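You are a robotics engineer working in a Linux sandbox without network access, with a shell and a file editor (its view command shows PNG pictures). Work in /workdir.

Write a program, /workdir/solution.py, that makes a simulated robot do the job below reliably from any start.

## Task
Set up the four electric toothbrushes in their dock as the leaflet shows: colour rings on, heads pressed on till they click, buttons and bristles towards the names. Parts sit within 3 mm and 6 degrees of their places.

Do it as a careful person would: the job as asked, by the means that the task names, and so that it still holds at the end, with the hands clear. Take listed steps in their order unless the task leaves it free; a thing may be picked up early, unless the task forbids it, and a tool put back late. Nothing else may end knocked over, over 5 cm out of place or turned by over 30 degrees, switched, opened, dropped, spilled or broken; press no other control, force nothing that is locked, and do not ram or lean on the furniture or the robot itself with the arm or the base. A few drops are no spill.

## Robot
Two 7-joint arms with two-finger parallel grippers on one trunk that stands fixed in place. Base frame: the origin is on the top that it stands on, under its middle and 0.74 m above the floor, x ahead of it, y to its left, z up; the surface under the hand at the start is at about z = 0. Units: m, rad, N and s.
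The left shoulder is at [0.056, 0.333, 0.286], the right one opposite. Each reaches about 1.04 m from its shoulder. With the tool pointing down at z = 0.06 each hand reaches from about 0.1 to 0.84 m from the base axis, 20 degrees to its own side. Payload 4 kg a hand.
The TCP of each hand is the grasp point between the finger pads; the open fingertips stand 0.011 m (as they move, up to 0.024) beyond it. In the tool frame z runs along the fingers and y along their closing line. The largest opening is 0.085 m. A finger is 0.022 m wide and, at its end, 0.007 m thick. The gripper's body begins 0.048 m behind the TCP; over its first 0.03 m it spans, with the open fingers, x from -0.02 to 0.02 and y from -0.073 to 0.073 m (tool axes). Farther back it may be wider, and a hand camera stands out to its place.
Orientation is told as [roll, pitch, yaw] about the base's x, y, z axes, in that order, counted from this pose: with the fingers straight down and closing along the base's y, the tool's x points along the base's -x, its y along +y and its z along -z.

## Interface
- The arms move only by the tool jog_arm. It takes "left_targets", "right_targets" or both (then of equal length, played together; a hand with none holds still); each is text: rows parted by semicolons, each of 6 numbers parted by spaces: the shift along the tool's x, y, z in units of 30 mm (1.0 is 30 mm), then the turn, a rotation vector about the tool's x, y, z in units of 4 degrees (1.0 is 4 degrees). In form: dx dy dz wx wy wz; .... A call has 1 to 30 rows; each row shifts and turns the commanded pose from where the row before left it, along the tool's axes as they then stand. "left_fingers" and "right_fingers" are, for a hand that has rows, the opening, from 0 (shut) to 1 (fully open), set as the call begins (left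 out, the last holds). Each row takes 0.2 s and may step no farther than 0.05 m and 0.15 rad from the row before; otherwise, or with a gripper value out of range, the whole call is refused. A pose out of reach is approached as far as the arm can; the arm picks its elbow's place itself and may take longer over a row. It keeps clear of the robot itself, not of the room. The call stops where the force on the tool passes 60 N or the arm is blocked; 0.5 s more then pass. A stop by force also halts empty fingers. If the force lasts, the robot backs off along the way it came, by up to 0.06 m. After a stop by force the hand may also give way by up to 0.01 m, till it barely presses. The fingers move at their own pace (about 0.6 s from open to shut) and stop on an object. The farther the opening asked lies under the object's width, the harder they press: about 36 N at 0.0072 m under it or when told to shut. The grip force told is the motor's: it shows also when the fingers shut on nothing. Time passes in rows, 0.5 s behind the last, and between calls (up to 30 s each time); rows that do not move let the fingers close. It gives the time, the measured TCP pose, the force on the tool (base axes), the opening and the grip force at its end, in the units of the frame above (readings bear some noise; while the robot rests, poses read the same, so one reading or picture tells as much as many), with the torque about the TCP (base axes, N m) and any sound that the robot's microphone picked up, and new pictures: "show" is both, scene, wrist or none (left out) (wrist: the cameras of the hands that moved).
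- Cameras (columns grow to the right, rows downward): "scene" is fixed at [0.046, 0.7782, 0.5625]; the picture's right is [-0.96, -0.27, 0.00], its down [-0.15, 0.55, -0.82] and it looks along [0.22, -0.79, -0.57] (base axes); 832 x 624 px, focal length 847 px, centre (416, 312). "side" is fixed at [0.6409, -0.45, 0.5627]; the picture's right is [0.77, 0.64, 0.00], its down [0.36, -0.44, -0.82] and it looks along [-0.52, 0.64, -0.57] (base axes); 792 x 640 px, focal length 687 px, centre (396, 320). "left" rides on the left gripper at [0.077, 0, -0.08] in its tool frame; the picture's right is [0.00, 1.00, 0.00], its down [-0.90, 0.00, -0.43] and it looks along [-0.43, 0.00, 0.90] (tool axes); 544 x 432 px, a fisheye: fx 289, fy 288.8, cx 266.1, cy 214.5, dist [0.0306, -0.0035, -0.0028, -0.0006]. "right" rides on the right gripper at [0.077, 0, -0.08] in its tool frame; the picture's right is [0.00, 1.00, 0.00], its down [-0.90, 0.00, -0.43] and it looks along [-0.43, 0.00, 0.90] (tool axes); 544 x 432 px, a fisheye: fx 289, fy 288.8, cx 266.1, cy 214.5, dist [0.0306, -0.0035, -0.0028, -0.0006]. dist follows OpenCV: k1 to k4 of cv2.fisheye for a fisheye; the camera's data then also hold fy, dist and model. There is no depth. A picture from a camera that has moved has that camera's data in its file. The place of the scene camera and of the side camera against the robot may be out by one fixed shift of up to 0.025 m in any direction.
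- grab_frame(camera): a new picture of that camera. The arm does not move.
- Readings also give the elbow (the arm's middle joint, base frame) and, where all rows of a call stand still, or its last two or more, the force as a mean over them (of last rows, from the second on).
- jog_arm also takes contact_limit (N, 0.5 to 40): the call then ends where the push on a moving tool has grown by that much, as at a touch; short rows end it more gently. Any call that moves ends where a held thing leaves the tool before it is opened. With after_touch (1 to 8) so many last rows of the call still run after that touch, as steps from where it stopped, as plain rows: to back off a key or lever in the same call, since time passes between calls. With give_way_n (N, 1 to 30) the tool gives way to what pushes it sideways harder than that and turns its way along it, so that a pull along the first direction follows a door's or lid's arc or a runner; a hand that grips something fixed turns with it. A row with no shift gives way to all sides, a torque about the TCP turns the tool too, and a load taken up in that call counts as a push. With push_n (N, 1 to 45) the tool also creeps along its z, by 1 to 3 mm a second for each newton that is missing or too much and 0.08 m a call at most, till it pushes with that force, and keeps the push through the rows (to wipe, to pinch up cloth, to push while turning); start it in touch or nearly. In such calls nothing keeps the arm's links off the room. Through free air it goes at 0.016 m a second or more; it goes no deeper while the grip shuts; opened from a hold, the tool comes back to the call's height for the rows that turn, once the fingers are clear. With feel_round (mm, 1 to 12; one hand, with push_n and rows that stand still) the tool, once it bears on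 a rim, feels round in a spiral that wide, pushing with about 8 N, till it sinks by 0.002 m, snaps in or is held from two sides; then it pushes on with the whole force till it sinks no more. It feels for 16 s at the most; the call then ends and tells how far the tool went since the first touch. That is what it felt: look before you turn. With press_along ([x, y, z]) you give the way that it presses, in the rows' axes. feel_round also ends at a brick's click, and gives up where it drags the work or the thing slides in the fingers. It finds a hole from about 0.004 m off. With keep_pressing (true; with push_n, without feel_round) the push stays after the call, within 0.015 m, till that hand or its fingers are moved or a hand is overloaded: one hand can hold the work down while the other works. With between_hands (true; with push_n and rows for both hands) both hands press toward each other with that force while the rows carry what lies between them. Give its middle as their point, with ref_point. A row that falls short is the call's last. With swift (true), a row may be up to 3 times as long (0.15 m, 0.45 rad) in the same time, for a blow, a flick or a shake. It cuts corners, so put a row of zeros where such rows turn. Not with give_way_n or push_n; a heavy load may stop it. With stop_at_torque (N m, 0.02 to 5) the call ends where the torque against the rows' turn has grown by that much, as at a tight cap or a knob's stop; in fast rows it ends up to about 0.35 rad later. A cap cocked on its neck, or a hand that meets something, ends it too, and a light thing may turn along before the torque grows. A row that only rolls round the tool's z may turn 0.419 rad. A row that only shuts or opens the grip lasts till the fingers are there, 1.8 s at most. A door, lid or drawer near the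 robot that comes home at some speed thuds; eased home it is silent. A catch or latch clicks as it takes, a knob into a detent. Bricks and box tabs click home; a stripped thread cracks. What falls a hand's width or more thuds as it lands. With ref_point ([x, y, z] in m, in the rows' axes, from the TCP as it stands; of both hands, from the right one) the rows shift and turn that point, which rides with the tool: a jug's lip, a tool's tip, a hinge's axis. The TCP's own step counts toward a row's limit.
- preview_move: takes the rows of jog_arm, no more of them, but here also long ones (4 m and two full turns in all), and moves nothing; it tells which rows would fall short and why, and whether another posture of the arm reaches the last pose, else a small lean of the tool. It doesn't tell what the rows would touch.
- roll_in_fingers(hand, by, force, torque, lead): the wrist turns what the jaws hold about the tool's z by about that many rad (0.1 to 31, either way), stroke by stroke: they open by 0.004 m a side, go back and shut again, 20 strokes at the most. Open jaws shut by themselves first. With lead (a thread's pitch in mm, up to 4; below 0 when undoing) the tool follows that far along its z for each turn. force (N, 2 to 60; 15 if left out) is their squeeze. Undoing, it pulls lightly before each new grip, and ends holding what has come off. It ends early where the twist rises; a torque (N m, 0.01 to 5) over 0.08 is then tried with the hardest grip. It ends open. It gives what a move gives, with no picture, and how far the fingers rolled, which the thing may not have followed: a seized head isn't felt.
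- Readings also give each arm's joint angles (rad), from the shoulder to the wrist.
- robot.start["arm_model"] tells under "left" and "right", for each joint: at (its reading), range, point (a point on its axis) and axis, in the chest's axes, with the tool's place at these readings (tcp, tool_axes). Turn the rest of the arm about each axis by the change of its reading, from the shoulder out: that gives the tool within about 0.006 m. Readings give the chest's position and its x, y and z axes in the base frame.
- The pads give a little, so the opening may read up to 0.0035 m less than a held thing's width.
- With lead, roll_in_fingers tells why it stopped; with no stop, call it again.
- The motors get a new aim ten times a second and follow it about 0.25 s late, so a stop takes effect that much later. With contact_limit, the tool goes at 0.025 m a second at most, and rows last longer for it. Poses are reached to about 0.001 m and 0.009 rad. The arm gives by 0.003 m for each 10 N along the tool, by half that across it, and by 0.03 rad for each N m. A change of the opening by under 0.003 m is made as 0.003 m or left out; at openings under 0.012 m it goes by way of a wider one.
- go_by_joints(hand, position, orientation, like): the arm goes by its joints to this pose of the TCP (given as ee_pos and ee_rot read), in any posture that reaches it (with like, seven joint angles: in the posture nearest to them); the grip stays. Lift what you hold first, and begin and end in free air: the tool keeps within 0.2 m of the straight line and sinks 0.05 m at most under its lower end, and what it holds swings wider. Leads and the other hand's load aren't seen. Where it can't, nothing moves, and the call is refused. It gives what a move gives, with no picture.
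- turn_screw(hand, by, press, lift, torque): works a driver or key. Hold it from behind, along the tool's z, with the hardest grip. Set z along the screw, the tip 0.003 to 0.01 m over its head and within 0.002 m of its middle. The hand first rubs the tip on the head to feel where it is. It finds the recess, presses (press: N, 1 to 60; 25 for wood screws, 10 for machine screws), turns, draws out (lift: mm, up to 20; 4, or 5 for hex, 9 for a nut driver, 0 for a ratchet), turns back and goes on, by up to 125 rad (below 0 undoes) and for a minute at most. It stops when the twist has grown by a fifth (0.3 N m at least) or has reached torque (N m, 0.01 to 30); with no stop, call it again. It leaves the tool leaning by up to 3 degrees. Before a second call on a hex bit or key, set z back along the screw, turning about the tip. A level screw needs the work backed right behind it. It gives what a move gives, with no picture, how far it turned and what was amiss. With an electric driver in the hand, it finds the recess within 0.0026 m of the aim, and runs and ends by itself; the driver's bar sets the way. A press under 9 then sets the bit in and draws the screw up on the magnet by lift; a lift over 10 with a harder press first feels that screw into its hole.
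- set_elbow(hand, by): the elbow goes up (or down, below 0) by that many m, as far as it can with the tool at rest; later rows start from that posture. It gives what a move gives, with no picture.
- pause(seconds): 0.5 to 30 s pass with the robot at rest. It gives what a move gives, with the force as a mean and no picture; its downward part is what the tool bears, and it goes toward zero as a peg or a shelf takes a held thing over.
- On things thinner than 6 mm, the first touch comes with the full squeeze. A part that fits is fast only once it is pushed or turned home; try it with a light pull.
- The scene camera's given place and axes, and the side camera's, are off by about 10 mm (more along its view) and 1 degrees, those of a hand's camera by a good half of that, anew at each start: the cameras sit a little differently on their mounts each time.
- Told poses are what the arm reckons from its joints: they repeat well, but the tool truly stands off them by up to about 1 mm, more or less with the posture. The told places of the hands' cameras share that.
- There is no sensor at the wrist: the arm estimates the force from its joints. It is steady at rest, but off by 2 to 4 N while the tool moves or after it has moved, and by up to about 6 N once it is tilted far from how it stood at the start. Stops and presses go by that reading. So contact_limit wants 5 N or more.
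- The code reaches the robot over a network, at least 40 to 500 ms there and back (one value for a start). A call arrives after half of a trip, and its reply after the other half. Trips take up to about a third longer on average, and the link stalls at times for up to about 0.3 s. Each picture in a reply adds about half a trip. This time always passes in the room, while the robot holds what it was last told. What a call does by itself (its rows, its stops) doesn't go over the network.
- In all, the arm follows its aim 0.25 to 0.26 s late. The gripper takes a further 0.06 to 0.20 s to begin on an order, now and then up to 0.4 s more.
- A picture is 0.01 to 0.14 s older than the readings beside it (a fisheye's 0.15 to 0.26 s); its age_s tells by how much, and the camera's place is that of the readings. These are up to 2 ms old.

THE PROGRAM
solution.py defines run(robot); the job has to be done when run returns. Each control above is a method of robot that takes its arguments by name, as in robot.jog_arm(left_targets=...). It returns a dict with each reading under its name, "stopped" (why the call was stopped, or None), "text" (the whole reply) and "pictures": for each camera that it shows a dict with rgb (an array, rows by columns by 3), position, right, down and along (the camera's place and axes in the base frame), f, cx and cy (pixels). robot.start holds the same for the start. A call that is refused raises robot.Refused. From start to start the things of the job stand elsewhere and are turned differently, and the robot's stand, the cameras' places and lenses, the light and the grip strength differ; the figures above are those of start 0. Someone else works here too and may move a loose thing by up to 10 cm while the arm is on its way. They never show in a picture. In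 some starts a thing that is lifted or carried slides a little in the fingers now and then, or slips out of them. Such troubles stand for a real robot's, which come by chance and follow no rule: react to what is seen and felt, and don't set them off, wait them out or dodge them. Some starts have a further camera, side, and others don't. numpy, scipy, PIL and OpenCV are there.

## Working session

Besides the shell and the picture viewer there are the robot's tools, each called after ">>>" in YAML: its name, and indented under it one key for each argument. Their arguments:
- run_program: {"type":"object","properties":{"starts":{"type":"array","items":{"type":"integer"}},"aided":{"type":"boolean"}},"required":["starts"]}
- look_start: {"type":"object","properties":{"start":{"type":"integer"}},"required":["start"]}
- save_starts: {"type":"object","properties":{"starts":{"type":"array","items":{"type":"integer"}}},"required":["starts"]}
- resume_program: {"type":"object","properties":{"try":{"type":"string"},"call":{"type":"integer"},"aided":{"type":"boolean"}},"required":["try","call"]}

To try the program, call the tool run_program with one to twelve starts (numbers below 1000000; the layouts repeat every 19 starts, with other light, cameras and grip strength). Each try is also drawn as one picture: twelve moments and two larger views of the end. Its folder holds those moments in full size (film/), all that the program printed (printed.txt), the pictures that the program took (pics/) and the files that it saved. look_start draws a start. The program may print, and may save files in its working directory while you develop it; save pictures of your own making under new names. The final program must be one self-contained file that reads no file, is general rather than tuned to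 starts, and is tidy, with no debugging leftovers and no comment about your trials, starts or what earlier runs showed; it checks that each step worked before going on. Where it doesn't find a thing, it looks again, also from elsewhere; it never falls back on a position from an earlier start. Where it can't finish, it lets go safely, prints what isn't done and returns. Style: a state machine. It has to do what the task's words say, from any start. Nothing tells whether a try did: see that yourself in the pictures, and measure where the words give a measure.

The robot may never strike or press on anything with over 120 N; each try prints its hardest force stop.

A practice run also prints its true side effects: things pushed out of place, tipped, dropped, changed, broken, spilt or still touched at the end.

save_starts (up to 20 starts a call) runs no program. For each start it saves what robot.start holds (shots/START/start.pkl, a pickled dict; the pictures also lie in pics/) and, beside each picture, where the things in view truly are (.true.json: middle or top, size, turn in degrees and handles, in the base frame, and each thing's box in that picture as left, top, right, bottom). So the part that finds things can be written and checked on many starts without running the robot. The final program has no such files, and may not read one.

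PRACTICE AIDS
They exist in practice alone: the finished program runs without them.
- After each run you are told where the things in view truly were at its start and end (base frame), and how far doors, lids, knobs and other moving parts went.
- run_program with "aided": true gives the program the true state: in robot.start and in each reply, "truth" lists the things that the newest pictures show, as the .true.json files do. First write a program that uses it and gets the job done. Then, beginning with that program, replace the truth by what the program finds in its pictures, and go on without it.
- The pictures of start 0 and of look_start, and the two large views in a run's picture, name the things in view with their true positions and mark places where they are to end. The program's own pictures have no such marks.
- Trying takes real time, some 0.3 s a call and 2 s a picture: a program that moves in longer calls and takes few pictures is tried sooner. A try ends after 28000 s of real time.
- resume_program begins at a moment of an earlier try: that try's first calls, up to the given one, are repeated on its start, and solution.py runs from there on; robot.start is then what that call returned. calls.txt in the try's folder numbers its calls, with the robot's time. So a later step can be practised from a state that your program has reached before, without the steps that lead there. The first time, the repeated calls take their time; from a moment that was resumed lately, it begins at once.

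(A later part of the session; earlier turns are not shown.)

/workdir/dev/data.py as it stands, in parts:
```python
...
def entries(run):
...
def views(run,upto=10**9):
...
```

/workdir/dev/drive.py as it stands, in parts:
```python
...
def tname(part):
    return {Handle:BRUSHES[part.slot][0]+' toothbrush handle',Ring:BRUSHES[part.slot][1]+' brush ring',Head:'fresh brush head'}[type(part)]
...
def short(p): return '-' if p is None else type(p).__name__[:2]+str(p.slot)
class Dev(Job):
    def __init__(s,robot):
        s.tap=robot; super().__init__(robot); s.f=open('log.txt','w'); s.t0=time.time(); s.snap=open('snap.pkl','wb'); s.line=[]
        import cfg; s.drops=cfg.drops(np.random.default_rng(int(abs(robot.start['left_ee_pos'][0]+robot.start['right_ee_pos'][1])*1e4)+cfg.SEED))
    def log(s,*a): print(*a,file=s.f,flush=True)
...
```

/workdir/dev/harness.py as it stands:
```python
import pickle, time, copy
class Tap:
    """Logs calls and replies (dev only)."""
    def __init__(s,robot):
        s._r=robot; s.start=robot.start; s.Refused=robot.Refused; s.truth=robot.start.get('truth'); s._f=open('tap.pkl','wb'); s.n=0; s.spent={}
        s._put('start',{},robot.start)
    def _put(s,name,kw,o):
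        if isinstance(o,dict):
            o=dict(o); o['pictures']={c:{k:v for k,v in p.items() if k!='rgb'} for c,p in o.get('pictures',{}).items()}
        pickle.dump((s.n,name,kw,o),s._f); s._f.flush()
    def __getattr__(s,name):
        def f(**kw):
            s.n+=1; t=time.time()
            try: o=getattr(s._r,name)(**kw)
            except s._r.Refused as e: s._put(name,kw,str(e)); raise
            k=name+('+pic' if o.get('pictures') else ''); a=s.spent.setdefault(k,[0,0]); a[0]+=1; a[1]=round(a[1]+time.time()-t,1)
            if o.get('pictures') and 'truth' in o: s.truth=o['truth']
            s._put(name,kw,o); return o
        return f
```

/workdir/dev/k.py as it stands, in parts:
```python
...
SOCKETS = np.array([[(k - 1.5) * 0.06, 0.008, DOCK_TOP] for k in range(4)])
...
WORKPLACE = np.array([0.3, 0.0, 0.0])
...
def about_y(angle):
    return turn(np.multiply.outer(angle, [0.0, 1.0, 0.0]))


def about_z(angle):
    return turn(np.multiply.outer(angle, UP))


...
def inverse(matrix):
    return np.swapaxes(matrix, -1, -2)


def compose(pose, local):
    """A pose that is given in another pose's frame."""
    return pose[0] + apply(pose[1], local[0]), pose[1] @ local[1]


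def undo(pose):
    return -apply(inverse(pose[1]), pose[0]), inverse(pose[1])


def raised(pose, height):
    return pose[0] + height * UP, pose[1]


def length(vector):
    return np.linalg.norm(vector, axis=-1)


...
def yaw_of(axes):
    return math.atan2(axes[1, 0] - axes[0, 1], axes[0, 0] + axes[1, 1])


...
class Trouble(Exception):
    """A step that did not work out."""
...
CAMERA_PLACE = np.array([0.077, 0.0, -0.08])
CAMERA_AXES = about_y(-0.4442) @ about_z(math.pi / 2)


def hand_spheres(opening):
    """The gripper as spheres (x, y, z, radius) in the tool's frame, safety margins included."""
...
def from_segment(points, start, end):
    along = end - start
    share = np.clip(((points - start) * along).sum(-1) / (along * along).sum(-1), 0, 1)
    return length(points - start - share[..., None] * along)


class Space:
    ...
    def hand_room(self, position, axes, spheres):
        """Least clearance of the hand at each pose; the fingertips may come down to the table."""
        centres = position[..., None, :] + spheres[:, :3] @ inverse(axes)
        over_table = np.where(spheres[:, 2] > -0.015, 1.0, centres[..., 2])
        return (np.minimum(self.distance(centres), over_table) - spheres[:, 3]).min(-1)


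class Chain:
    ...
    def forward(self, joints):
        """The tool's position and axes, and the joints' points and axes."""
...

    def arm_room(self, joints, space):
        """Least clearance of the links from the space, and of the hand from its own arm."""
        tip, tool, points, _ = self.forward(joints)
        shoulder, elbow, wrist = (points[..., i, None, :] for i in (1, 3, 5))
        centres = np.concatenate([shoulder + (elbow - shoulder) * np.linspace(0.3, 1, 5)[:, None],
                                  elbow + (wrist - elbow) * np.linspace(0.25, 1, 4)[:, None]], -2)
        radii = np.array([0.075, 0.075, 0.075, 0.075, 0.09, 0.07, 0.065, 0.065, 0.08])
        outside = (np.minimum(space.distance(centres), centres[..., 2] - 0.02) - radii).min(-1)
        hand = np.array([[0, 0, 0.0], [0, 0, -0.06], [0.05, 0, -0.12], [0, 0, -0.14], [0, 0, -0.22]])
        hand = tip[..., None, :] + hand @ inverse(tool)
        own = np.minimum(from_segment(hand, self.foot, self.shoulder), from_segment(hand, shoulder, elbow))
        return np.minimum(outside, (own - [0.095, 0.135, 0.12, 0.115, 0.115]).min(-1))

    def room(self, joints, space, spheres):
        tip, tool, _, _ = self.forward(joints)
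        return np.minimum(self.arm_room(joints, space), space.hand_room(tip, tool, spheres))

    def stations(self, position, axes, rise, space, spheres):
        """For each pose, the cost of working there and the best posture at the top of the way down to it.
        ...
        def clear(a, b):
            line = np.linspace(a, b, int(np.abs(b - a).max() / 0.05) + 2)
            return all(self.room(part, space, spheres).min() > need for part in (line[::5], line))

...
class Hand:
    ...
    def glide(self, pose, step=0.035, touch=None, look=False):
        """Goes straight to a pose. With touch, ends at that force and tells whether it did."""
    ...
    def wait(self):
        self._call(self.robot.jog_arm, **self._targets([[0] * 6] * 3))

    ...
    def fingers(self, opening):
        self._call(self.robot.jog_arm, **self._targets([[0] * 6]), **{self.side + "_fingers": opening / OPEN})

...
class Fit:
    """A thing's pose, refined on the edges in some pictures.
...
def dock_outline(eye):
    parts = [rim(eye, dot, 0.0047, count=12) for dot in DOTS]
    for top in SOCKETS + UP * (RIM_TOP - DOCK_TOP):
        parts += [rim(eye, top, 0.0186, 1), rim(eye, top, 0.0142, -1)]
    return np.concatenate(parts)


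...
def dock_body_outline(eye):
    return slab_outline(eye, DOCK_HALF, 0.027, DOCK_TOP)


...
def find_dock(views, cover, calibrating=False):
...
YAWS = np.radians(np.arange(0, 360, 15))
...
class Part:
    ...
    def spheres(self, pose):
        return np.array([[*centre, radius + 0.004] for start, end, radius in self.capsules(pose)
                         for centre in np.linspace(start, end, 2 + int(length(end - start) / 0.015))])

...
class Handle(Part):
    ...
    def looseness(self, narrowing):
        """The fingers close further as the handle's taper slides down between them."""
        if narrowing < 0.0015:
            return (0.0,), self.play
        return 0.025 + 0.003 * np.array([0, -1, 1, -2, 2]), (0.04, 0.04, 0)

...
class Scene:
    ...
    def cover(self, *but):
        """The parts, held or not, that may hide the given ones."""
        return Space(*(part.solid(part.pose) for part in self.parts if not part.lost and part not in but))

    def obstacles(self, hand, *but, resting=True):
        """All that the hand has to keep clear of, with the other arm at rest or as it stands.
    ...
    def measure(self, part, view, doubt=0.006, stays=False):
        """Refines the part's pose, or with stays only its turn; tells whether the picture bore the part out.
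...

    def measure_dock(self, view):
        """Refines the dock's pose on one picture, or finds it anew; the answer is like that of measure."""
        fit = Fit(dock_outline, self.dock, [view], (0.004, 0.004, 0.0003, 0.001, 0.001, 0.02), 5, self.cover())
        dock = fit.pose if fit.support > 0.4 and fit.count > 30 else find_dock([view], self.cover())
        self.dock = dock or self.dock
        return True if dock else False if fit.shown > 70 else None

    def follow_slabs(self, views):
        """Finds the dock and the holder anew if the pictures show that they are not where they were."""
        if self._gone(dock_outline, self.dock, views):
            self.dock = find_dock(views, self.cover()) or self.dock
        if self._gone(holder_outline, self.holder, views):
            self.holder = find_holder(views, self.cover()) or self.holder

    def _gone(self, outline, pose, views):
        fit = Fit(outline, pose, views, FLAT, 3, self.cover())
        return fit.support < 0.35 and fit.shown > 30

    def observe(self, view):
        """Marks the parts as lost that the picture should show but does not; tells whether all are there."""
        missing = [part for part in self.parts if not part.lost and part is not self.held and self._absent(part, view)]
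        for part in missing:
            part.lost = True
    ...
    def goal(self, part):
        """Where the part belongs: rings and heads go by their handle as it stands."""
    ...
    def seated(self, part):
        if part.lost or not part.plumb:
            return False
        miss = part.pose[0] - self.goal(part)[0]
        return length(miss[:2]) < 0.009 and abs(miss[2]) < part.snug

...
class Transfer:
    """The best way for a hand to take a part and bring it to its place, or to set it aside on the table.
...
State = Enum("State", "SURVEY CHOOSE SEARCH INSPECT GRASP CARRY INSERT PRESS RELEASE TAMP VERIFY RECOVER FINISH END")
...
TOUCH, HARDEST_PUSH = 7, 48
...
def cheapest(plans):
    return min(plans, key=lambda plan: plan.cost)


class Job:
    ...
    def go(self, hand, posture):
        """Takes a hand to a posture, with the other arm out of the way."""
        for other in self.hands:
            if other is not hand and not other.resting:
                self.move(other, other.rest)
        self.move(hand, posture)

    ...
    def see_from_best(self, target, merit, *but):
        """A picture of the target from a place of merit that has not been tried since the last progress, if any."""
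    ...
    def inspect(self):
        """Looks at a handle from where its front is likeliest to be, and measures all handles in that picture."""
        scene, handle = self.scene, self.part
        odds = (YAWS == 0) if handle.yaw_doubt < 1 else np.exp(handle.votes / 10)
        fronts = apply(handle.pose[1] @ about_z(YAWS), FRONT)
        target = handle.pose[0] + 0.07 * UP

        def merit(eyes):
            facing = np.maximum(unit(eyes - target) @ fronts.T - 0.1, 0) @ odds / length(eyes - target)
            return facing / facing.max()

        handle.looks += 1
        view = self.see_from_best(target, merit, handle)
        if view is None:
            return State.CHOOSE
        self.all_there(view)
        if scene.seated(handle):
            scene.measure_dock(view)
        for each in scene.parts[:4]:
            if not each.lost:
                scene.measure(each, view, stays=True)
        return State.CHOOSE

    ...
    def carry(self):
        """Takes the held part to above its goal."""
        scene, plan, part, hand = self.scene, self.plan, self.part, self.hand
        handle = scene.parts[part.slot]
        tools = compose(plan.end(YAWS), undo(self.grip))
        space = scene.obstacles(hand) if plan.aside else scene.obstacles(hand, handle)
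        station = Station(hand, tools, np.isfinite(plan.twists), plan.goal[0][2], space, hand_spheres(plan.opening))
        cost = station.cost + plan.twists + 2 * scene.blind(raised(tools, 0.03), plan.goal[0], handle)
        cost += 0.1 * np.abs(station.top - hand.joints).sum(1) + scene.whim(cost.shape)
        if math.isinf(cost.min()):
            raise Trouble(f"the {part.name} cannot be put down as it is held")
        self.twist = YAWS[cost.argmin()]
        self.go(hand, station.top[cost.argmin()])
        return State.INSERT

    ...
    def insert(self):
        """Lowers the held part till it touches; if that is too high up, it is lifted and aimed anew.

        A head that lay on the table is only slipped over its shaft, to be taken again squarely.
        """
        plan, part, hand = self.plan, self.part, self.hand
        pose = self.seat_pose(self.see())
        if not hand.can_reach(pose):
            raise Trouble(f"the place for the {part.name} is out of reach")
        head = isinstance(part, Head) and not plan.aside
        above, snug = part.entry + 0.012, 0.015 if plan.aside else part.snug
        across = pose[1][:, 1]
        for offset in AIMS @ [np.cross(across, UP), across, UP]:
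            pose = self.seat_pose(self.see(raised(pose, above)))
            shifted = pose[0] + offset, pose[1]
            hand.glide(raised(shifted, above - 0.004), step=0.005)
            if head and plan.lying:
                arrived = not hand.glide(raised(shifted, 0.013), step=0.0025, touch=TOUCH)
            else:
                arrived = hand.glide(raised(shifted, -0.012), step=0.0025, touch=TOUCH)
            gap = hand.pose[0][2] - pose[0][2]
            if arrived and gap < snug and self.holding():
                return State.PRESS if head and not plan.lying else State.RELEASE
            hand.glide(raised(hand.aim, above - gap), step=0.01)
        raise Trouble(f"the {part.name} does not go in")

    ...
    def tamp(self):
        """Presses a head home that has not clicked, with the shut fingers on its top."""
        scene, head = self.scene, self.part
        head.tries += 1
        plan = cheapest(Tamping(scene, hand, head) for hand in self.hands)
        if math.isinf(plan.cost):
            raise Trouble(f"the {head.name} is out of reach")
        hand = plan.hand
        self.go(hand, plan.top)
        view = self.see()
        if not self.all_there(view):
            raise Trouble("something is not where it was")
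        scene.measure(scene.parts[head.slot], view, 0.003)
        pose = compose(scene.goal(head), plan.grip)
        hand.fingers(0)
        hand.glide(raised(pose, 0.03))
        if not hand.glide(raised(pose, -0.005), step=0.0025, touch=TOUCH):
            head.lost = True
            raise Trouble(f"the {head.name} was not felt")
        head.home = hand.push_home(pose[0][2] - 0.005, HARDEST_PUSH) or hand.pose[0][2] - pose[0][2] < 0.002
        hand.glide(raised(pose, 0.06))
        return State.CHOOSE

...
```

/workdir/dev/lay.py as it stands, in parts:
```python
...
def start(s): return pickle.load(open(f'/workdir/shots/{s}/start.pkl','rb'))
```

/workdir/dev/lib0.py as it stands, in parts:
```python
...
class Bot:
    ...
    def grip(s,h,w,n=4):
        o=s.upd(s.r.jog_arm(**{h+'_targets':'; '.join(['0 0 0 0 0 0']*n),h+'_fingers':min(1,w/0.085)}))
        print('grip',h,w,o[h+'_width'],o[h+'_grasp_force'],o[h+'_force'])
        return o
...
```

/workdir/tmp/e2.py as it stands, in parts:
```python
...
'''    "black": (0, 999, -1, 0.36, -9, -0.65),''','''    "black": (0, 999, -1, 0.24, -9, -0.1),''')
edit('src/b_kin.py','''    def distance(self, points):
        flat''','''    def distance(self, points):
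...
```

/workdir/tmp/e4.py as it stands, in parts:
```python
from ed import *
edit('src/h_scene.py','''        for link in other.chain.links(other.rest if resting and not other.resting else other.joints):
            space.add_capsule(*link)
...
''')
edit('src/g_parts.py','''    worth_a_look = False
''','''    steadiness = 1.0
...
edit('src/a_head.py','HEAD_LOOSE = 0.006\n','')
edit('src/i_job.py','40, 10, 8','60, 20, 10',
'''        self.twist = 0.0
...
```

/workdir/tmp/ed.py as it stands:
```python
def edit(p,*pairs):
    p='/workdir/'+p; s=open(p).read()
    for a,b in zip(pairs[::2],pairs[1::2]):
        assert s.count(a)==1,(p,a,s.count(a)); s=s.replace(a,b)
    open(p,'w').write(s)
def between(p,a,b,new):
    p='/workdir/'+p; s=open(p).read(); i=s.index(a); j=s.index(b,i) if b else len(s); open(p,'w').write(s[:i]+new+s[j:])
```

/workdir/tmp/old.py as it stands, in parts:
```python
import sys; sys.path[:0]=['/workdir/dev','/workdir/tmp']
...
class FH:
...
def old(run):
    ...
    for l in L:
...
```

```bash
cd /workdir/runs; for r in 01[2-6]_*; do echo "$r: $(grep -n 'SABOTAGE\|left the fingers\|held thing\|leaves\|has left' $r/log.txt | sed 's/^[0-9]*://' | cut -c1-60 | awk '{printf "%s %s %s | ",$1,$2,$3}')"; done; grep -h TROUBLE 01[4-6]_*/log.txt | sed 's/^#[0-9-]* //' | sed 's/[HR][aie][0-9]//' | cut -c1-70 | sed 's/black\|white\|pink\|green\|red\|purple\|yellow\|blue//' | sort | uniq -c | sort -rn | head -30
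```

```text
012_start2: #215-227 GRASP Ha3 | 
012_start9: 
013_start1: #167-168 CARRY Ri0 | 
013_start2: #49-61 GRASP Ha1 | 
013_start9: 
014_start40: #43 SABOTAGE Ha0 | #41-44 INSERT Ha0 | #294 SABOTAGE Ri3 | #295-296 INSERT Ri3 | 
014_start41: #33-46 GRASP Ha0 | #93-105 GRASP Ha1 | 
014_start42: #114 SABOTAGE Ha3 | #112-115 INSERT Ha3 | #166 SABOTAGE Ri0 | #167-168 INSERT Ri0 | #277 SABOTAGE He0 | #275-278 INSERT He0 | 
014_start43: #53 SABOTAGE Ha0 | #55-56 INSERT Ha0 | 
014_start44: 
014_start47: #95 SABOTAGE Ha2 | #96-97 INSERT Ha2 | #150-151 CARRY Ha3 | #278-279 CARRY Ri1 | #321 SABOTAGE Ri2 | #322-323 INSERT Ri2 | #386 SABOTAGE He0 | #387-388 INSERT He0 | #606-608 CARRY He3 | 
015_start44: 
015_start45: #349-350 CARRY Ha1 | 
015_start46: 
015_start48: 
015_start49: 
015_start50: 
015_start51: 
015_start52: 
016_start45: #53 SABOTAGE Ha1 | #57-58 INSERT Ha1 | #193-208 GRASP Ha0 | #220-235 GRASP Ha0 | #413 SABOTAGE Ri0 | #414-415 INSERT Ri0 | #525 SABOTAGE He0 | #526-527 INSERT He0 | 
016_start51: #113 SABOTAGE Ha3 | #114-115 INSERT Ha3 | #259 SABOTAGE Ri1 | #260-261 INSERT Ri1 | #512 SABOTAGE He2 | #513-514 INSERT He2 | 
016_start53: #109 SABOTAGE Ha3 | #110-111 INSERT Ha3 | #219 SABOTAGE Ri1 | #217-220 INSERT Ri1 | #313 SABOTAGE He1 | #314-315 INSERT He1 | 
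016_start54: #115 SABOTAGE Ha2 | #116-117 INSERT Ha2 | #154-166 GRASP Ha1 | #278-279 CARRY Ri1 | #343 SABOTAGE Ri3 | #344-345 INSERT Ri3 | #485 SABOTAGE He3 | #486-487 INSERT He3 | 
016_start55: 
016_start56: #64 SABOTAGE Ha1 | #62-65 INSERT Ha1 | 
016_start60: #35-50 GRASP Ha0 | #93 SABOTAGE Ha1 | #94-95 INSERT Ha1 | 
016_start61: 
016_start62: #77 SABOTAGE Ha1 | #78-79 INSERT Ha1 | #385-386 CARRY Ri0 | #559 SABOTAGE Ri2 | #562-563 INSERT Ri2 | 
016_start63: 
     57 CARRY  TROUBLE a move was refused: it found no way there; nothing move
     22 SEARCH  TROUBLE no clear way for the arm
     14 GRASP  TROUBLE the hand met something on its way down to the  han
     11 INSERT  TROUBLE the  handle has left the fingers
     10 GRASP  TROUBLE something is not where it was
      8 INSERT  TROUBLE the  ring has left the fingers
      8 GRASP  TROUBLE the  handle is not plain to see
      6 INSERT  TROUBLE the head of the  brush has left the fingers
      5 INSERT  TROUBLE the  handle does not go in
      4 CARRY  TROUBLE stopped (right hand): the held thing left the tool; the
      3 GRASP  TROUBLE stopped in row 5 (right hand): the held thing left the 
      2 SEARCH  TROUBLE no place to look from
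      2 INSERT  TROUBLE the place for the head of the  brush is not where
      2 CARRY  TROUBLE stopped (left hand): the held thing left the tool; the 
      1 INSPECT  TROUBLE a move was refused: it found no way there; nothing mo
      1 GRASP  TROUBLE the hand met something on its way down to the head of t
      1 GRASP  TROUBLE the fingers missed the  handle
      1 GRASP  TROUBLE the  handle is not where it was
      1 GRASP  TROUBLE the  handle has left the fingers
      1 GRASP  TROUBLE stopped in row 6 (right hand): the held thing left the 
      1 GRASP  TROUBLE stopped in row 4 (right hand): the held thing left the 
```

```bash
cd /workdir/tmp; cat v7.py; echo ----; cat x1.py; echo ----; cat v3.py; cat t13.py | head -40; cat mont.py
```

```text
"""search benchmark: v7.py RUN..."""
from old import *
import drive,re,time
for run in sys.argv[1:]:
    H,V=load(run); base=Scene(list(H.values())); mounts={s:h.mount for s,h in H.items()}
    for h in H.values(): h.mount=np.zeros(3),np.eye(3)
    if not base.chart(V[:12]): continue
    for l in open(f'/workdir/runs/{run}/log.txt'):
        m=re.match(r'#(\d+)-(\d+) SEARCH (\w\w)(\d)',l)
        if not m: continue
        a,b=int(m[1]),int(m[2]); i={'Ha':0,'Ri':4,'He':8}[m[3]]+int(m[4]); W=[v for v in V if a<v.n<=b]
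        if not W: continue
        sc=scene_at(H,W[0]); sc.table,sc.screens,sc.room=base.table,base.screens,base.room; p=sc.parts[i]; last=p.pose; o=f'{run[-2:]} #{a} {drive.short(p)}'
        for v in W: v.screen(Space(v.arms,sc.screens))
        oc=sc._candidates; rec=[]
        def c(*a):
            r=oc(*a); rec.extend((x[0]*(0.5 if len(a[2])>4 and a[2][0,2]>0 else 1),x[1]) for x in r); return r
        sc._candidates=c
        for j in range(min(len(W),3)):
            rec.clear(); p.lost=True; p.pose=last; t=time.time(); sc.locate(p,W[:j+1],sc.spots(W[:j+1])); rec.sort(key=lambda x:-x[0])
            truth=[x for v in W[:j+1] for x in v.truth]
            far=[s for s,P in rec if length(P[0]+P[1][:,2]*p.hold/2-rec[0][1][0]-rec[0][1][1][:,2]*p.hold/2)>0.04]
            o+=f" | {'LOST' if p.lost else drive.perr(p,truth)} {rec[0][0] if rec else 0:.2f}/{max(far,default=0):.2f} {time.time()-t:.0f}s"
        print(o.replace('0.','.'),flush=True)
----
"""crops of a thing in search views: x1.py RUN FROM TO name N [out]"""
from old import *
run,a,b,name,N=sys.argv[1],int(sys.argv[2]),int(sys.argv[3]),sys.argv[4],int(sys.argv[5])
E=entries(run); c=[]
for n,nm,kw,o in E:
    if a<=n<=b and isinstance(o,dict):
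        for s,p in o.get('pictures',{}).items():
            T=[t for t in o.get('truth') or [] if name in t['name'] and (t['tilt']>30 or 'ring' in name) and t['centre'][2]<0.1]
            if s in('left','right') and T:
                h=FH(s); h.mount=np.zeros(3),np.eye(3); v=View(withrgb(o)['pictures'][s],h); q=v.project(np.array(T[0]['centre'])); d=length(v.place-T[0]['centre'])
                if v.shows(q,15): c.append((d,n,v.rgb,q,T[0]))
c.sort(key=lambda x:x[0]); ims=[]; print(len(c),c[0][4] if c else '')
for d,n,rgb,q,t in c[:N]:
    w=int((0.11 if 'handle' in name else 0.07)*289/d); x,y=q.astype(int); im=cv2.copyMakeBorder(rgb[:,:,::-1],w,w,w,w,0)[y:y+2*w,x:x+2*w]
    im=cv2.resize(im,(300,300),interpolation=cv2.INTER_CUBIC); cv2.putText(im,f'{run[-2:]} #{n} {d:.2f}',(3,14),0,0.5,(0,255,255),1); ims.append(im)
while len(ims)<N: ims.append(np.zeros((300,300,3),np.uint8))
cv2.imwrite(sys.argv[6],np.hstack(ims))
----
"""per-call readings with the truth of chosen things: v3.py RUN FROM TO name..."""
from old import *
run,a,b=sys.argv[1],int(sys.argv[2]),int(sys.argv[3]); names=sys.argv[4:]
for n,name,kw,o in entries(run):
    if not a<=n<=b or not isinstance(o,dict) or 'left_ee_pos' not in o: continue
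    s=kw.get('hand') or ('left' if 'left_targets' in kw else 'right'); p=np.array(o[s+'_ee_pos'])
    t=''
    if o.get('pictures'):
        for x in o.get('truth') or []:
            if any(m in x['name'] for m in names) and length(np.array(x['centre'][:2])-p[:2])<0.06: t+=f" | {x['name'][:3]} {np.round(np.array(x['centre'])*1000).astype(int).tolist()} t{x['tilt']} y{x['yaw']:.0f}"
    heard=[l for l in o['text'].splitlines() if l.startswith('heard')]
    f=o.get(s+'_mean force',o[s+'_force'])
    print(n,name[:3],s[0],np.round(p*1000,1).tolist(),'F',np.round(f).astype(int).tolist(),f"w{o[s+'_width']*1000:.1f}",'STOP' if o['stopped'] else '',*heard,t)
from old import *
import lay,time,k
def scene_of(s):
    T=lay.truth(s); r=FakeRobot(); r.start=lay.start(s); H=[Hand(r,x) for x in('left','right')]
    sc=Scene(H); sc.dock=pose_of(T['toothbrush dock']); hp=pose_of(T['heads'][0])
    hs=[pose_of(x,0.012) for x in T['heads']]; hs=[(p-a@FRONT*0.002,a) for p,a in hs]
    sc.holder=(np.mean([p for p,a in hs],0)*[1,1,0],hs[0][1])
    L=pose_of(T['leaflet']); L=(L[0]+L[1]@FRONT*0.0965,L[1])
    slope=np.array([0,LEAFLET_DEPTH,LEAFLET_TOP]); tilt=turn((math.atan2(LEAFLET_TOP,LEAFLET_DEPTH),0,0))
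    sc.screens.add_box(*compose(L,(slope/2-0.004*tilt[:,2],tilt)),(LEAFLET_HALF,length(slope)/2,0.004))
    turned=abs(wrap(yaw_of(L[1])+math.pi/4))<0.35
    way,far=(np.array([.7071,.7071,0]),0.555) if turned else (np.array([1.,0,0]),0.70)
    sc.room=Space(); sc.room.fields=[lambda p: far-0.01-p@way]
    for p in sc.parts:
        if isinstance(p,Handle): p.settle(pose_of(T[BRUSHES[p.slot][0]+' toothbrush handle']))
        elif isinstance(p,Ring): p.settle(pose_of(T[BRUSHES[p.slot][1]+' brush ring']))
        else: p.settle(hs[p.slot])
    for h in H: h.joints=h.rest.copy()
    return sc,turned
if __name__=='__main__':
  for s in map(int,sys.argv[1:]):
    sc,turned=scene_of(s); t=time.time(); o=f'{s}{"T" if turned else ""}:'
    for st in range(3):
        todo=sc.parts[4*st:4*st+4]
        while todo:
            b=min((Transfer(sc,h,p,sc.goal(p),p.twists) for p in todo for h in sc.hands),key=lambda x:x.cost)
            pit=np.degrees(math.acos(min(1,-b.grip[1][2,2])))
            o+=f' {b.part.slot}{b.hand.side[0]}{b.cost:.1f}'+(f'/p{pit:.0f}' if pit>1 else '')+('/lo' if b.rise<0.1 else '')
            b.part.pose=b.goal; todo.remove(b.part)
            for h in sc.hands: h.joints=b.top if h is b.hand else h.rest.copy()
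        o+=' |'
    print(o,f'{time.time()-t:.0f}s',flush=True)
import cv2, numpy as np, sys
def mont(files, cols, out, w=None):
    ims=[cv2.imread(f) if isinstance(f,str) else f for f in files]
    if w: ims=[cv2.resize(i,(w,int(i.shape[0]*w/i.shape[1])),interpolation=cv2.INTER_AREA if w<i.shape[1] else cv2.INTER_CUBIC) for i in ims]
    H=max(i.shape[0] for i in ims); W=max(i.shape[1] for i in ims)
    rows=(len(ims)+cols-1)//cols
    M=np.zeros((rows*H,cols*W,3),np.uint8)
    for k,i in enumerate(ims):
        M[(k//cols)*H:(k//cols)*H+i.shape[0],(k%cols)*W:(k%cols)*W+i.shape[1]]=i
    cv2.imwrite(out,M)
if __name__=='__main__':
    mont(sys.argv[4:],int(sys.argv[2]),sys.argv[1],int(sys.argv[3]) or None)
def scatter(x,y,c,r,xl,yl,title='',size=(640,380),dx=30,dy=2):
    im=np.full((size[1],size[0],3),255,np.uint8); X=lambda v:int((v-xl[0])/(xl[1]-xl[0])*size[0]); Y=lambda v:int((yl[1]-v)/(yl[1]-yl[0])*size[1])
    for g in np.arange(np.ceil(xl[0]/dx)*dx,xl[1],dx): cv2.line(im,(X(g),0),(X(g),size[1]),(200,200,200) if abs(g)>1e-9 else (0,0,0)); cv2.putText(im,f'{g:g}',(X(g),size[1]-3),0,0.4,(0,0,0))
    for g in np.arange(np.ceil(yl[0]/dy)*dy,yl[1],dy): cv2.line(im,(0,Y(g)),(size[0],Y(g)),(200,200,200) if abs(g)>1e-9 else (0,0,0)); cv2.putText(im,f'{g:g}',(0,Y(g)),0,0.4,(0,0,0))
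    col=cv2.applyColorMap((np.clip(c,0,1)*255).astype(np.uint8)[:,None],cv2.COLORMAP_JET)[:,0]
    for a,b,k,q in zip(x,np.clip(y,yl[0]*0.98,yl[1]*0.98),col,r): cv2.circle(im,(X(a),Y(b)),int(q),k.tolist(),-1)
    cv2.putText(im,title,(30,15),0,0.5,(0,0,0)); return im
```

```bash
cd /workdir/tmp; export OPENBLAS_NUM_THREADS=1; cat > y1.py <<'E'
from old import *
seen=set()
for run in sorted(os.path.basename(d) for d in glob.glob('/workdir/runs/01[2-6]_*')):
    for n,nm,kw,o in entries(run):
        if isinstance(o,dict) and o.get('pictures'):
            for t in o.get('truth') or []:
                if ('handle' in t['name'] or 'brush head' in t['name'] or 'ring' in t['name']) and t['tilt']>30 and t['centre'][2]<0.07:
                    key=(run,t['name'],tuple(np.round(np.array(t['centre'])/0.02)))
                    if key not in seen:
                        if not seen: print(t)
                        seen.add(key); print(run,n,t['name'][:12],np.round(t['centre'],3),t['tilt'],t['yaw'],t.get('size'))
E
python y1.py
```

```text
{'name': 'red brush ring', 'centre': [0.326, 0.013, 0.004], 'size': [0.018, 0.017, 0.008], 'yaw': 94.0, 'tilt': 180, 'foot_top_z': [0.0, 0.008]}
013_start1 173 red brush ri [0.326 0.013 0.004] 180 94.0 [0.018, 0.017, 0.008]
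013_start2 61 white toothb [ 0.206 -0.224  0.015] 91 -11.0 [0.027, 0.027, 0.17]
014_start40 296 blue brush r [ 0.597 -0.72   0.008] 95 157.0 [0.018, 0.017, 0.008]
014_start41 110 white toothb [0.399 0.104 0.012] 91 -154.0 [0.027, 0.027, 0.17]
014_start41 110 purple brush [ 0.377 -0.229  0.004] 180 -148.0 [0.018, 0.017, 0.008]
014_start42 168 red brush ri [0.401 0.027 0.004] 180 -45.0 [0.018, 0.017, 0.008]
014_start42 278 fresh brush  [ 0.161 -0.202  0.007] 93 -23.0 [0.014, 0.018, 0.077]
014_start43 56 black toothb [0.046 0.621 0.012] 91 -141.0 [0.027, 0.027, 0.17]
014_start47 97 pink toothbr [ 0.093 -0.028  0.012] 91 -7.0 [0.027, 0.027, 0.17]
014_start47 156 green toothb [0.341 0.331 0.012] 91 -44.0 [0.027, 0.027, 0.17]
014_start47 323 yellow brush [ 0.407 -0.229  0.004] 180 -14.0 [0.018, 0.017, 0.008]
014_start47 388 fresh brush  [ 0.4   -0.259  0.007] 90 125.0 [0.014, 0.018, 0.077]
014_start47 613 fresh brush  [ 0.443 -0.004  0.007] 90 31.0 [0.014, 0.018, 0.077]
015_start45 355 white toothb [0.126 0.256 0.012] 91 99.0 [0.027, 0.027, 0.17]
016_start45 58 white toothb [0.433 0.23  0.012] 91 -159.0 [0.027, 0.027, 0.17]
016_start45 235 black toothb [0.132 0.115 0.025] 101 149.0 [0.027, 0.027, 0.17]
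016_start45 240 black toothb [0.217 0.023 0.011] 91 -49.0 [0.027, 0.027, 0.17]
016_start45 527 fresh brush  [ 0.374 -0.125  0.007] 86 127.0 [0.014, 0.018, 0.077]
016_start51 514 fresh brush  [ 0.111 -0.011  0.007] 90 -53.0 [0.014, 0.018, 0.077]
016_start53 111 green toothb [0.214 0.242 0.012] 91 107.0 [0.027, 0.027, 0.17]
016_start54 117 pink toothbr [0.112 0.175 0.012] 91 -14.0 [0.027, 0.027, 0.17]
016_start54 487 fresh brush  [ 0.336 -0.16   0.007] 93 -9.0 [0.014, 0.018, 0.077]
016_start56 65 white toothb [ 0.253 -0.172  0.025] 106 56.0 [0.027, 0.027, 0.17]
016_start56 512 white toothb [ 0.247 -0.011  0.045] 99 122.0 [0.027, 0.027, 0.17]
016_start56 517 white toothb [ 0.25  -0.013  0.012] 91 120.0 [0.027, 0.027, 0.17]
016_start60 50 black toothb [0.118 0.203 0.016] 94 151.0 [0.027, 0.027, 0.17]
016_start60 95 white toothb [0.432 0.227 0.012] 91 -82.0 [0.027, 0.027, 0.17]
016_start60 132 black toothb [0.11  0.211 0.013] 91 149.0 [0.027, 0.027, 0.17]
016_start60 132 white toothb [0.182 0.184 0.012] 91 152.0 [0.027, 0.027, 0.17]
016_start60 364 white toothb [0.381 0.06  0.039] 93 -178.0 [0.027, 0.027, 0.17]
016_start60 369 white toothb [0.382 0.062 0.012] 91 -178.0 [0.027, 0.027, 0.17]
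016_start62 79 white toothb [0.28  0.203 0.025] 82 136.0 [0.027, 0.027, 0.17]
016_start62 563 yellow brush [0.063 0.14  0.008] 95 -100.0 [0.018, 0.017, 0.008]
```

```bash
cd /workdir; cp -r src src_bak2; cat > tmp/e1.py <<'E'
from ed import *
edit('src/b_kin.py',
'''        tip, tool, points, _ = self.forward(joints)
        shoulder, elbow, wrist = (points[..., i, None, :] for i in (1, 3, 5))
''','''        tip, tool, points, _ = self.forward(joints)
        shoulder, elbow, wrist = (points[..., i, None, :] for i in (1, 3, 5))
''',
'''        hand = np.array([[0, 0, 0.0], [0, 0, -0.06], [0.05, 0, -0.12], [0, 0, -0.14], [0, 0, -0.22]])
        hand = tip[..., None, :] + hand @ inverse(tool)
        own = np.minimum(from_segment(hand, self.foot, self.shoulder), from_segment(hand, shoulder, elbow))
        return np.minimum(outside, (own - [0.095, 0.135, 0.12, 0.115, 0.115]).min(-1))

    def room(self, joints, space, spheres):
        tip, tool, _, _ = self.forward(joints)
        return np.minimum(self.arm_room(joints, space), space.hand_room(tip, tool, spheres))
''','''        hand = tip[..., None, :] + spheres[:, :3] @ inverse(tool)
        own = np.minimum(from_segment(hand, self.foot, self.shoulder), from_segment(hand, shoulder, elbow))
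        return np.minimum(outside, (own - spheres[:, 3] - 0.065).min(-1))

    def room(self, joints, space, spheres):
        """Least clearance of the arm and of the spheres that its hand carries."""
        tip, tool, _, _ = self.forward(joints)
        arm = self.arm_room(joints, space, np.concatenate([HAND_BULK, spheres]))
        return np.minimum(arm, space.hand_room(tip, tool, spheres))
''',
'def arm_room(self, joints, space):','def arm_room(self, joints, space, spheres=HAND_BULK):',
'''CAMERA_AXES = about_y(-0.4442) @ about_z(math.pi / 2)
''','''CAMERA_AXES = about_y(-0.4442) @ about_z(math.pi / 2)
HAND_BULK = np.array([[0, 0, 0, 0.03], [0, 0, -0.06, 0.07], [0.05, 0, -0.12, 0.055], [0, 0, -0.14, 0.05],
                      [0, 0, -0.22, 0.05]])
''')
between('src/h_scene.py','    def measure_dock(self, view):','    def follow_slabs','''    def measure_dock(self, view):
        """Refines the dock's pose on one picture, or finds it anew; the answer is like that of measure."""
        fit = Fit(lambda eye: np.concatenate([dock_outline(eye), dock_body_outline(eye)]), self.dock, [view],
                  (0.004, 0.004, 0.0003, 0.001, 0.001, 0.02), 5, self.cover())
        dock = fit.pose if fit.support > 0.35 and fit.count > 20 else find_dock([view], self.cover())
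        self._move_dock(dock or self.dock)
        return True if dock else False if fit.shown > 90 else None

    def _move_dock(self, dock):
        """Notes the dock's new pose; what is seated in it goes along."""
        motion = compose(dock, undo(self.dock))
        for part in [part for part in self.parts if self.seated(part) and part is not self.held]:
            part.pose = compose(motion, part.pose)
        self.dock = dock

    def measure_seated(self, handle, view):
        """Refines where a handle stands within the little play that its socket leaves it."""
        socket = self.goal(handle)[0]
        handle.pose = Fit(handle_outline, (socket, about_z(yaw_of(handle.pose[1]))), [view],
                          (0.0007, 0.0007, 0.0003, 0.002, 0.002, 1e-4), 2.5, self.cover(handle)).pose

''')
edit('src/h_scene.py','self.dock = find_dock(views, self.cover()) or self.dock','self._move_dock(find_dock(views, self.cover()) or self.dock)')
edit('src/i_job.py','''            handle = scene.parts[part.slot]
            if part is handle:
                seen = scene.measure_dock(view)
            else:
                seen = scene.seated(handle) and scene.measure(handle, view, 0.004)
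                handle.lost |= seen is False
            if seen is False or length(scene.goal(part)[0] - plan.goal[0]) > 0.015:
                raise Trouble(f"the place for the {part.name} is not where it was")
''','''            handle = scene.parts[part.slot]
            there = scene.measure_dock(view) is not False and (part is handle or scene.seated(handle))
            if not there or length(scene.goal(part)[0] - plan.goal[0]) > 0.015:
                raise Trouble(f"the place for the {part.name} is not where it was")
            if part is not handle:
                scene.measure_seated(handle, view)
''',
'''        scene.measure(scene.parts[head.slot], view, 0.003)
        pose =''','''        scene.measure_dock(view)
        pose =''',
'arrived = hand.glide(raised(shifted, -0.012), step=0.0025, touch=TOUCH)','arrived = hand.glide(raised(shifted, -0.035), step=0.0025, touch=TOUCH)')
edit('src/g_parts.py','return 0.025 + 0.003 * np.array([0, -1, 1, -2, 2]), (0.04, 0.04, 0)','return (0.025, 0.022, 0.028, 0.019, 0.031, 0.0), (0.04, 0.04, 0)')
E
cd tmp; python e1.py; cd ..; cat src/*.py > dev/k.py; python -c "
import sys; sys.path.insert(0,'dev'); import k"
```

```text
(no output)
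```

```bash
cd /workdir; cat > tmp/e1.py <<'E'
from ed import *
edit('src/i_job.py','arrived = hand.glide(raised(shifted, -0.035), step=0.0025, touch=TOUCH)','''slid = length(self.grip[0] - self.first_grip[0])
                arrived = hand.glide(raised(shifted, -0.012 - slid), step=0.0025, touch=TOUCH)''')
E
cd tmp; python e1.py; cd ..; cat src/*.py > dev/k.py
cat > dev/mess.py <<'E'
"""Dev: seats three handles, then drops the other parts here and there and takes search pictures of each."""
from drive import *
import drive as D
class Mess(Dev):
    def __init__(s,robot):
        super().__init__(robot); s.drops=[]; s.rng=np.random.default_rng(int(abs(robot.start['left_ee_pos'][0]+robot.start['right_ee_pos'][1])*1e4))
        last=int(s.rng.choice([1,1,1,0,2,3])); s.script=[i for i in range(4) if i!=last]+[8,4,9,5,10,11,6,last]; s.seat=set(range(4))-{last}; s.n=0
    def choose(s):
        while s.script:
            i=s.script[0]; p=s.scene.parts[i]
            if p.lost or p.tries>=2 or s.scene.seated(p): s.script.pop(0); continue
            s.plan=cheapest(Transfer(s.scene,h,p,i not in s.seat) for h in s.hands); s.part=p
            if math.isinf(s.plan.cost): s.script.pop(0); continue
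            return State.GRASP
        return State.END
    def carry(s):
        sc,p,h=s.scene,s.part,s.hand; i=sc.parts.index(p)
        if i in s.seat: return super().carry()
        s.script.pop(0); r=s.rng.uniform()
        over=compose(sc.dock,(SOCKETS[p.slot]+s.rng.normal(size=3)*(0.025,0.025,0),np.eye(3)))[0]
        at=over if r<0.6 or i<4 else p.pose[0]+s.rng.uniform()*(over-p.pose[0])
        tools=compose((np.append(at[:2],0.22),about_z(YAWS)),undo(s.grip))
        cost,top=h.chain.stations(tools[0],tools[1],0.0,sc.obstacles(h),hand_spheres(0.04))
        if np.isfinite(cost.min()): s.go(h,top[(cost+0.2*np.abs(top-h.joints).sum(1)).argmin()])
        p.pose=compose(h.pose,s.grip)[0]*(1,1,0),np.eye(3); h.fingers(0.05); h.wait(); sc.held=None; p.lost=True; s.views.clear()
        known=[np.array(t['centre']) for t in getattr(s,'all',[])]; aim=p.middle; n0=s.tap.n; s.state=State.SEARCH; got=None
        for j in range(4):
            v=s.see_from_best(aim,lambda e:0)
            if v is None: break
            T=[t for t in s.tap.truth if t['name']==tname(p) and (i<8 or ((t['tilt']>5 or t['centre'][2]>0.1) and all(length(np.array(t['centre'])-q)>0.01 for q in getattr(s,'heads',[]))))]
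            if T: got=T[0]; aim=np.array(got['centre'])
            elif got is None: aim=WORKPLACE+(0.0,0.3*(-1)**j,0.03)
            if got and j>=2: break
        if got and i>=8: s.heads=getattr(s,'heads',[])+[aim]
        s.log(f'#{n0}-{s.tap.n} SEARCH {short(p)} {got}')
        s.views.clear()
        return State.CHOOSE
    def step(s,state):
        if state is State.CARRY and s.scene.parts.index(s.part) not in s.seat: s.state=state; return s.carry()
        return super().step(state)
def drive(robot):
    D.Dev=Mess; D.drive(robot)
E
cat > solution.py <<'E'
import sys
sys.path.insert(0,'/workdir/dev')
from mess import drive
def run(robot): drive(robot)
E
python -c "
import sys; sys.path.insert(0,'dev'); import mess"
```

```text
(no output)
```

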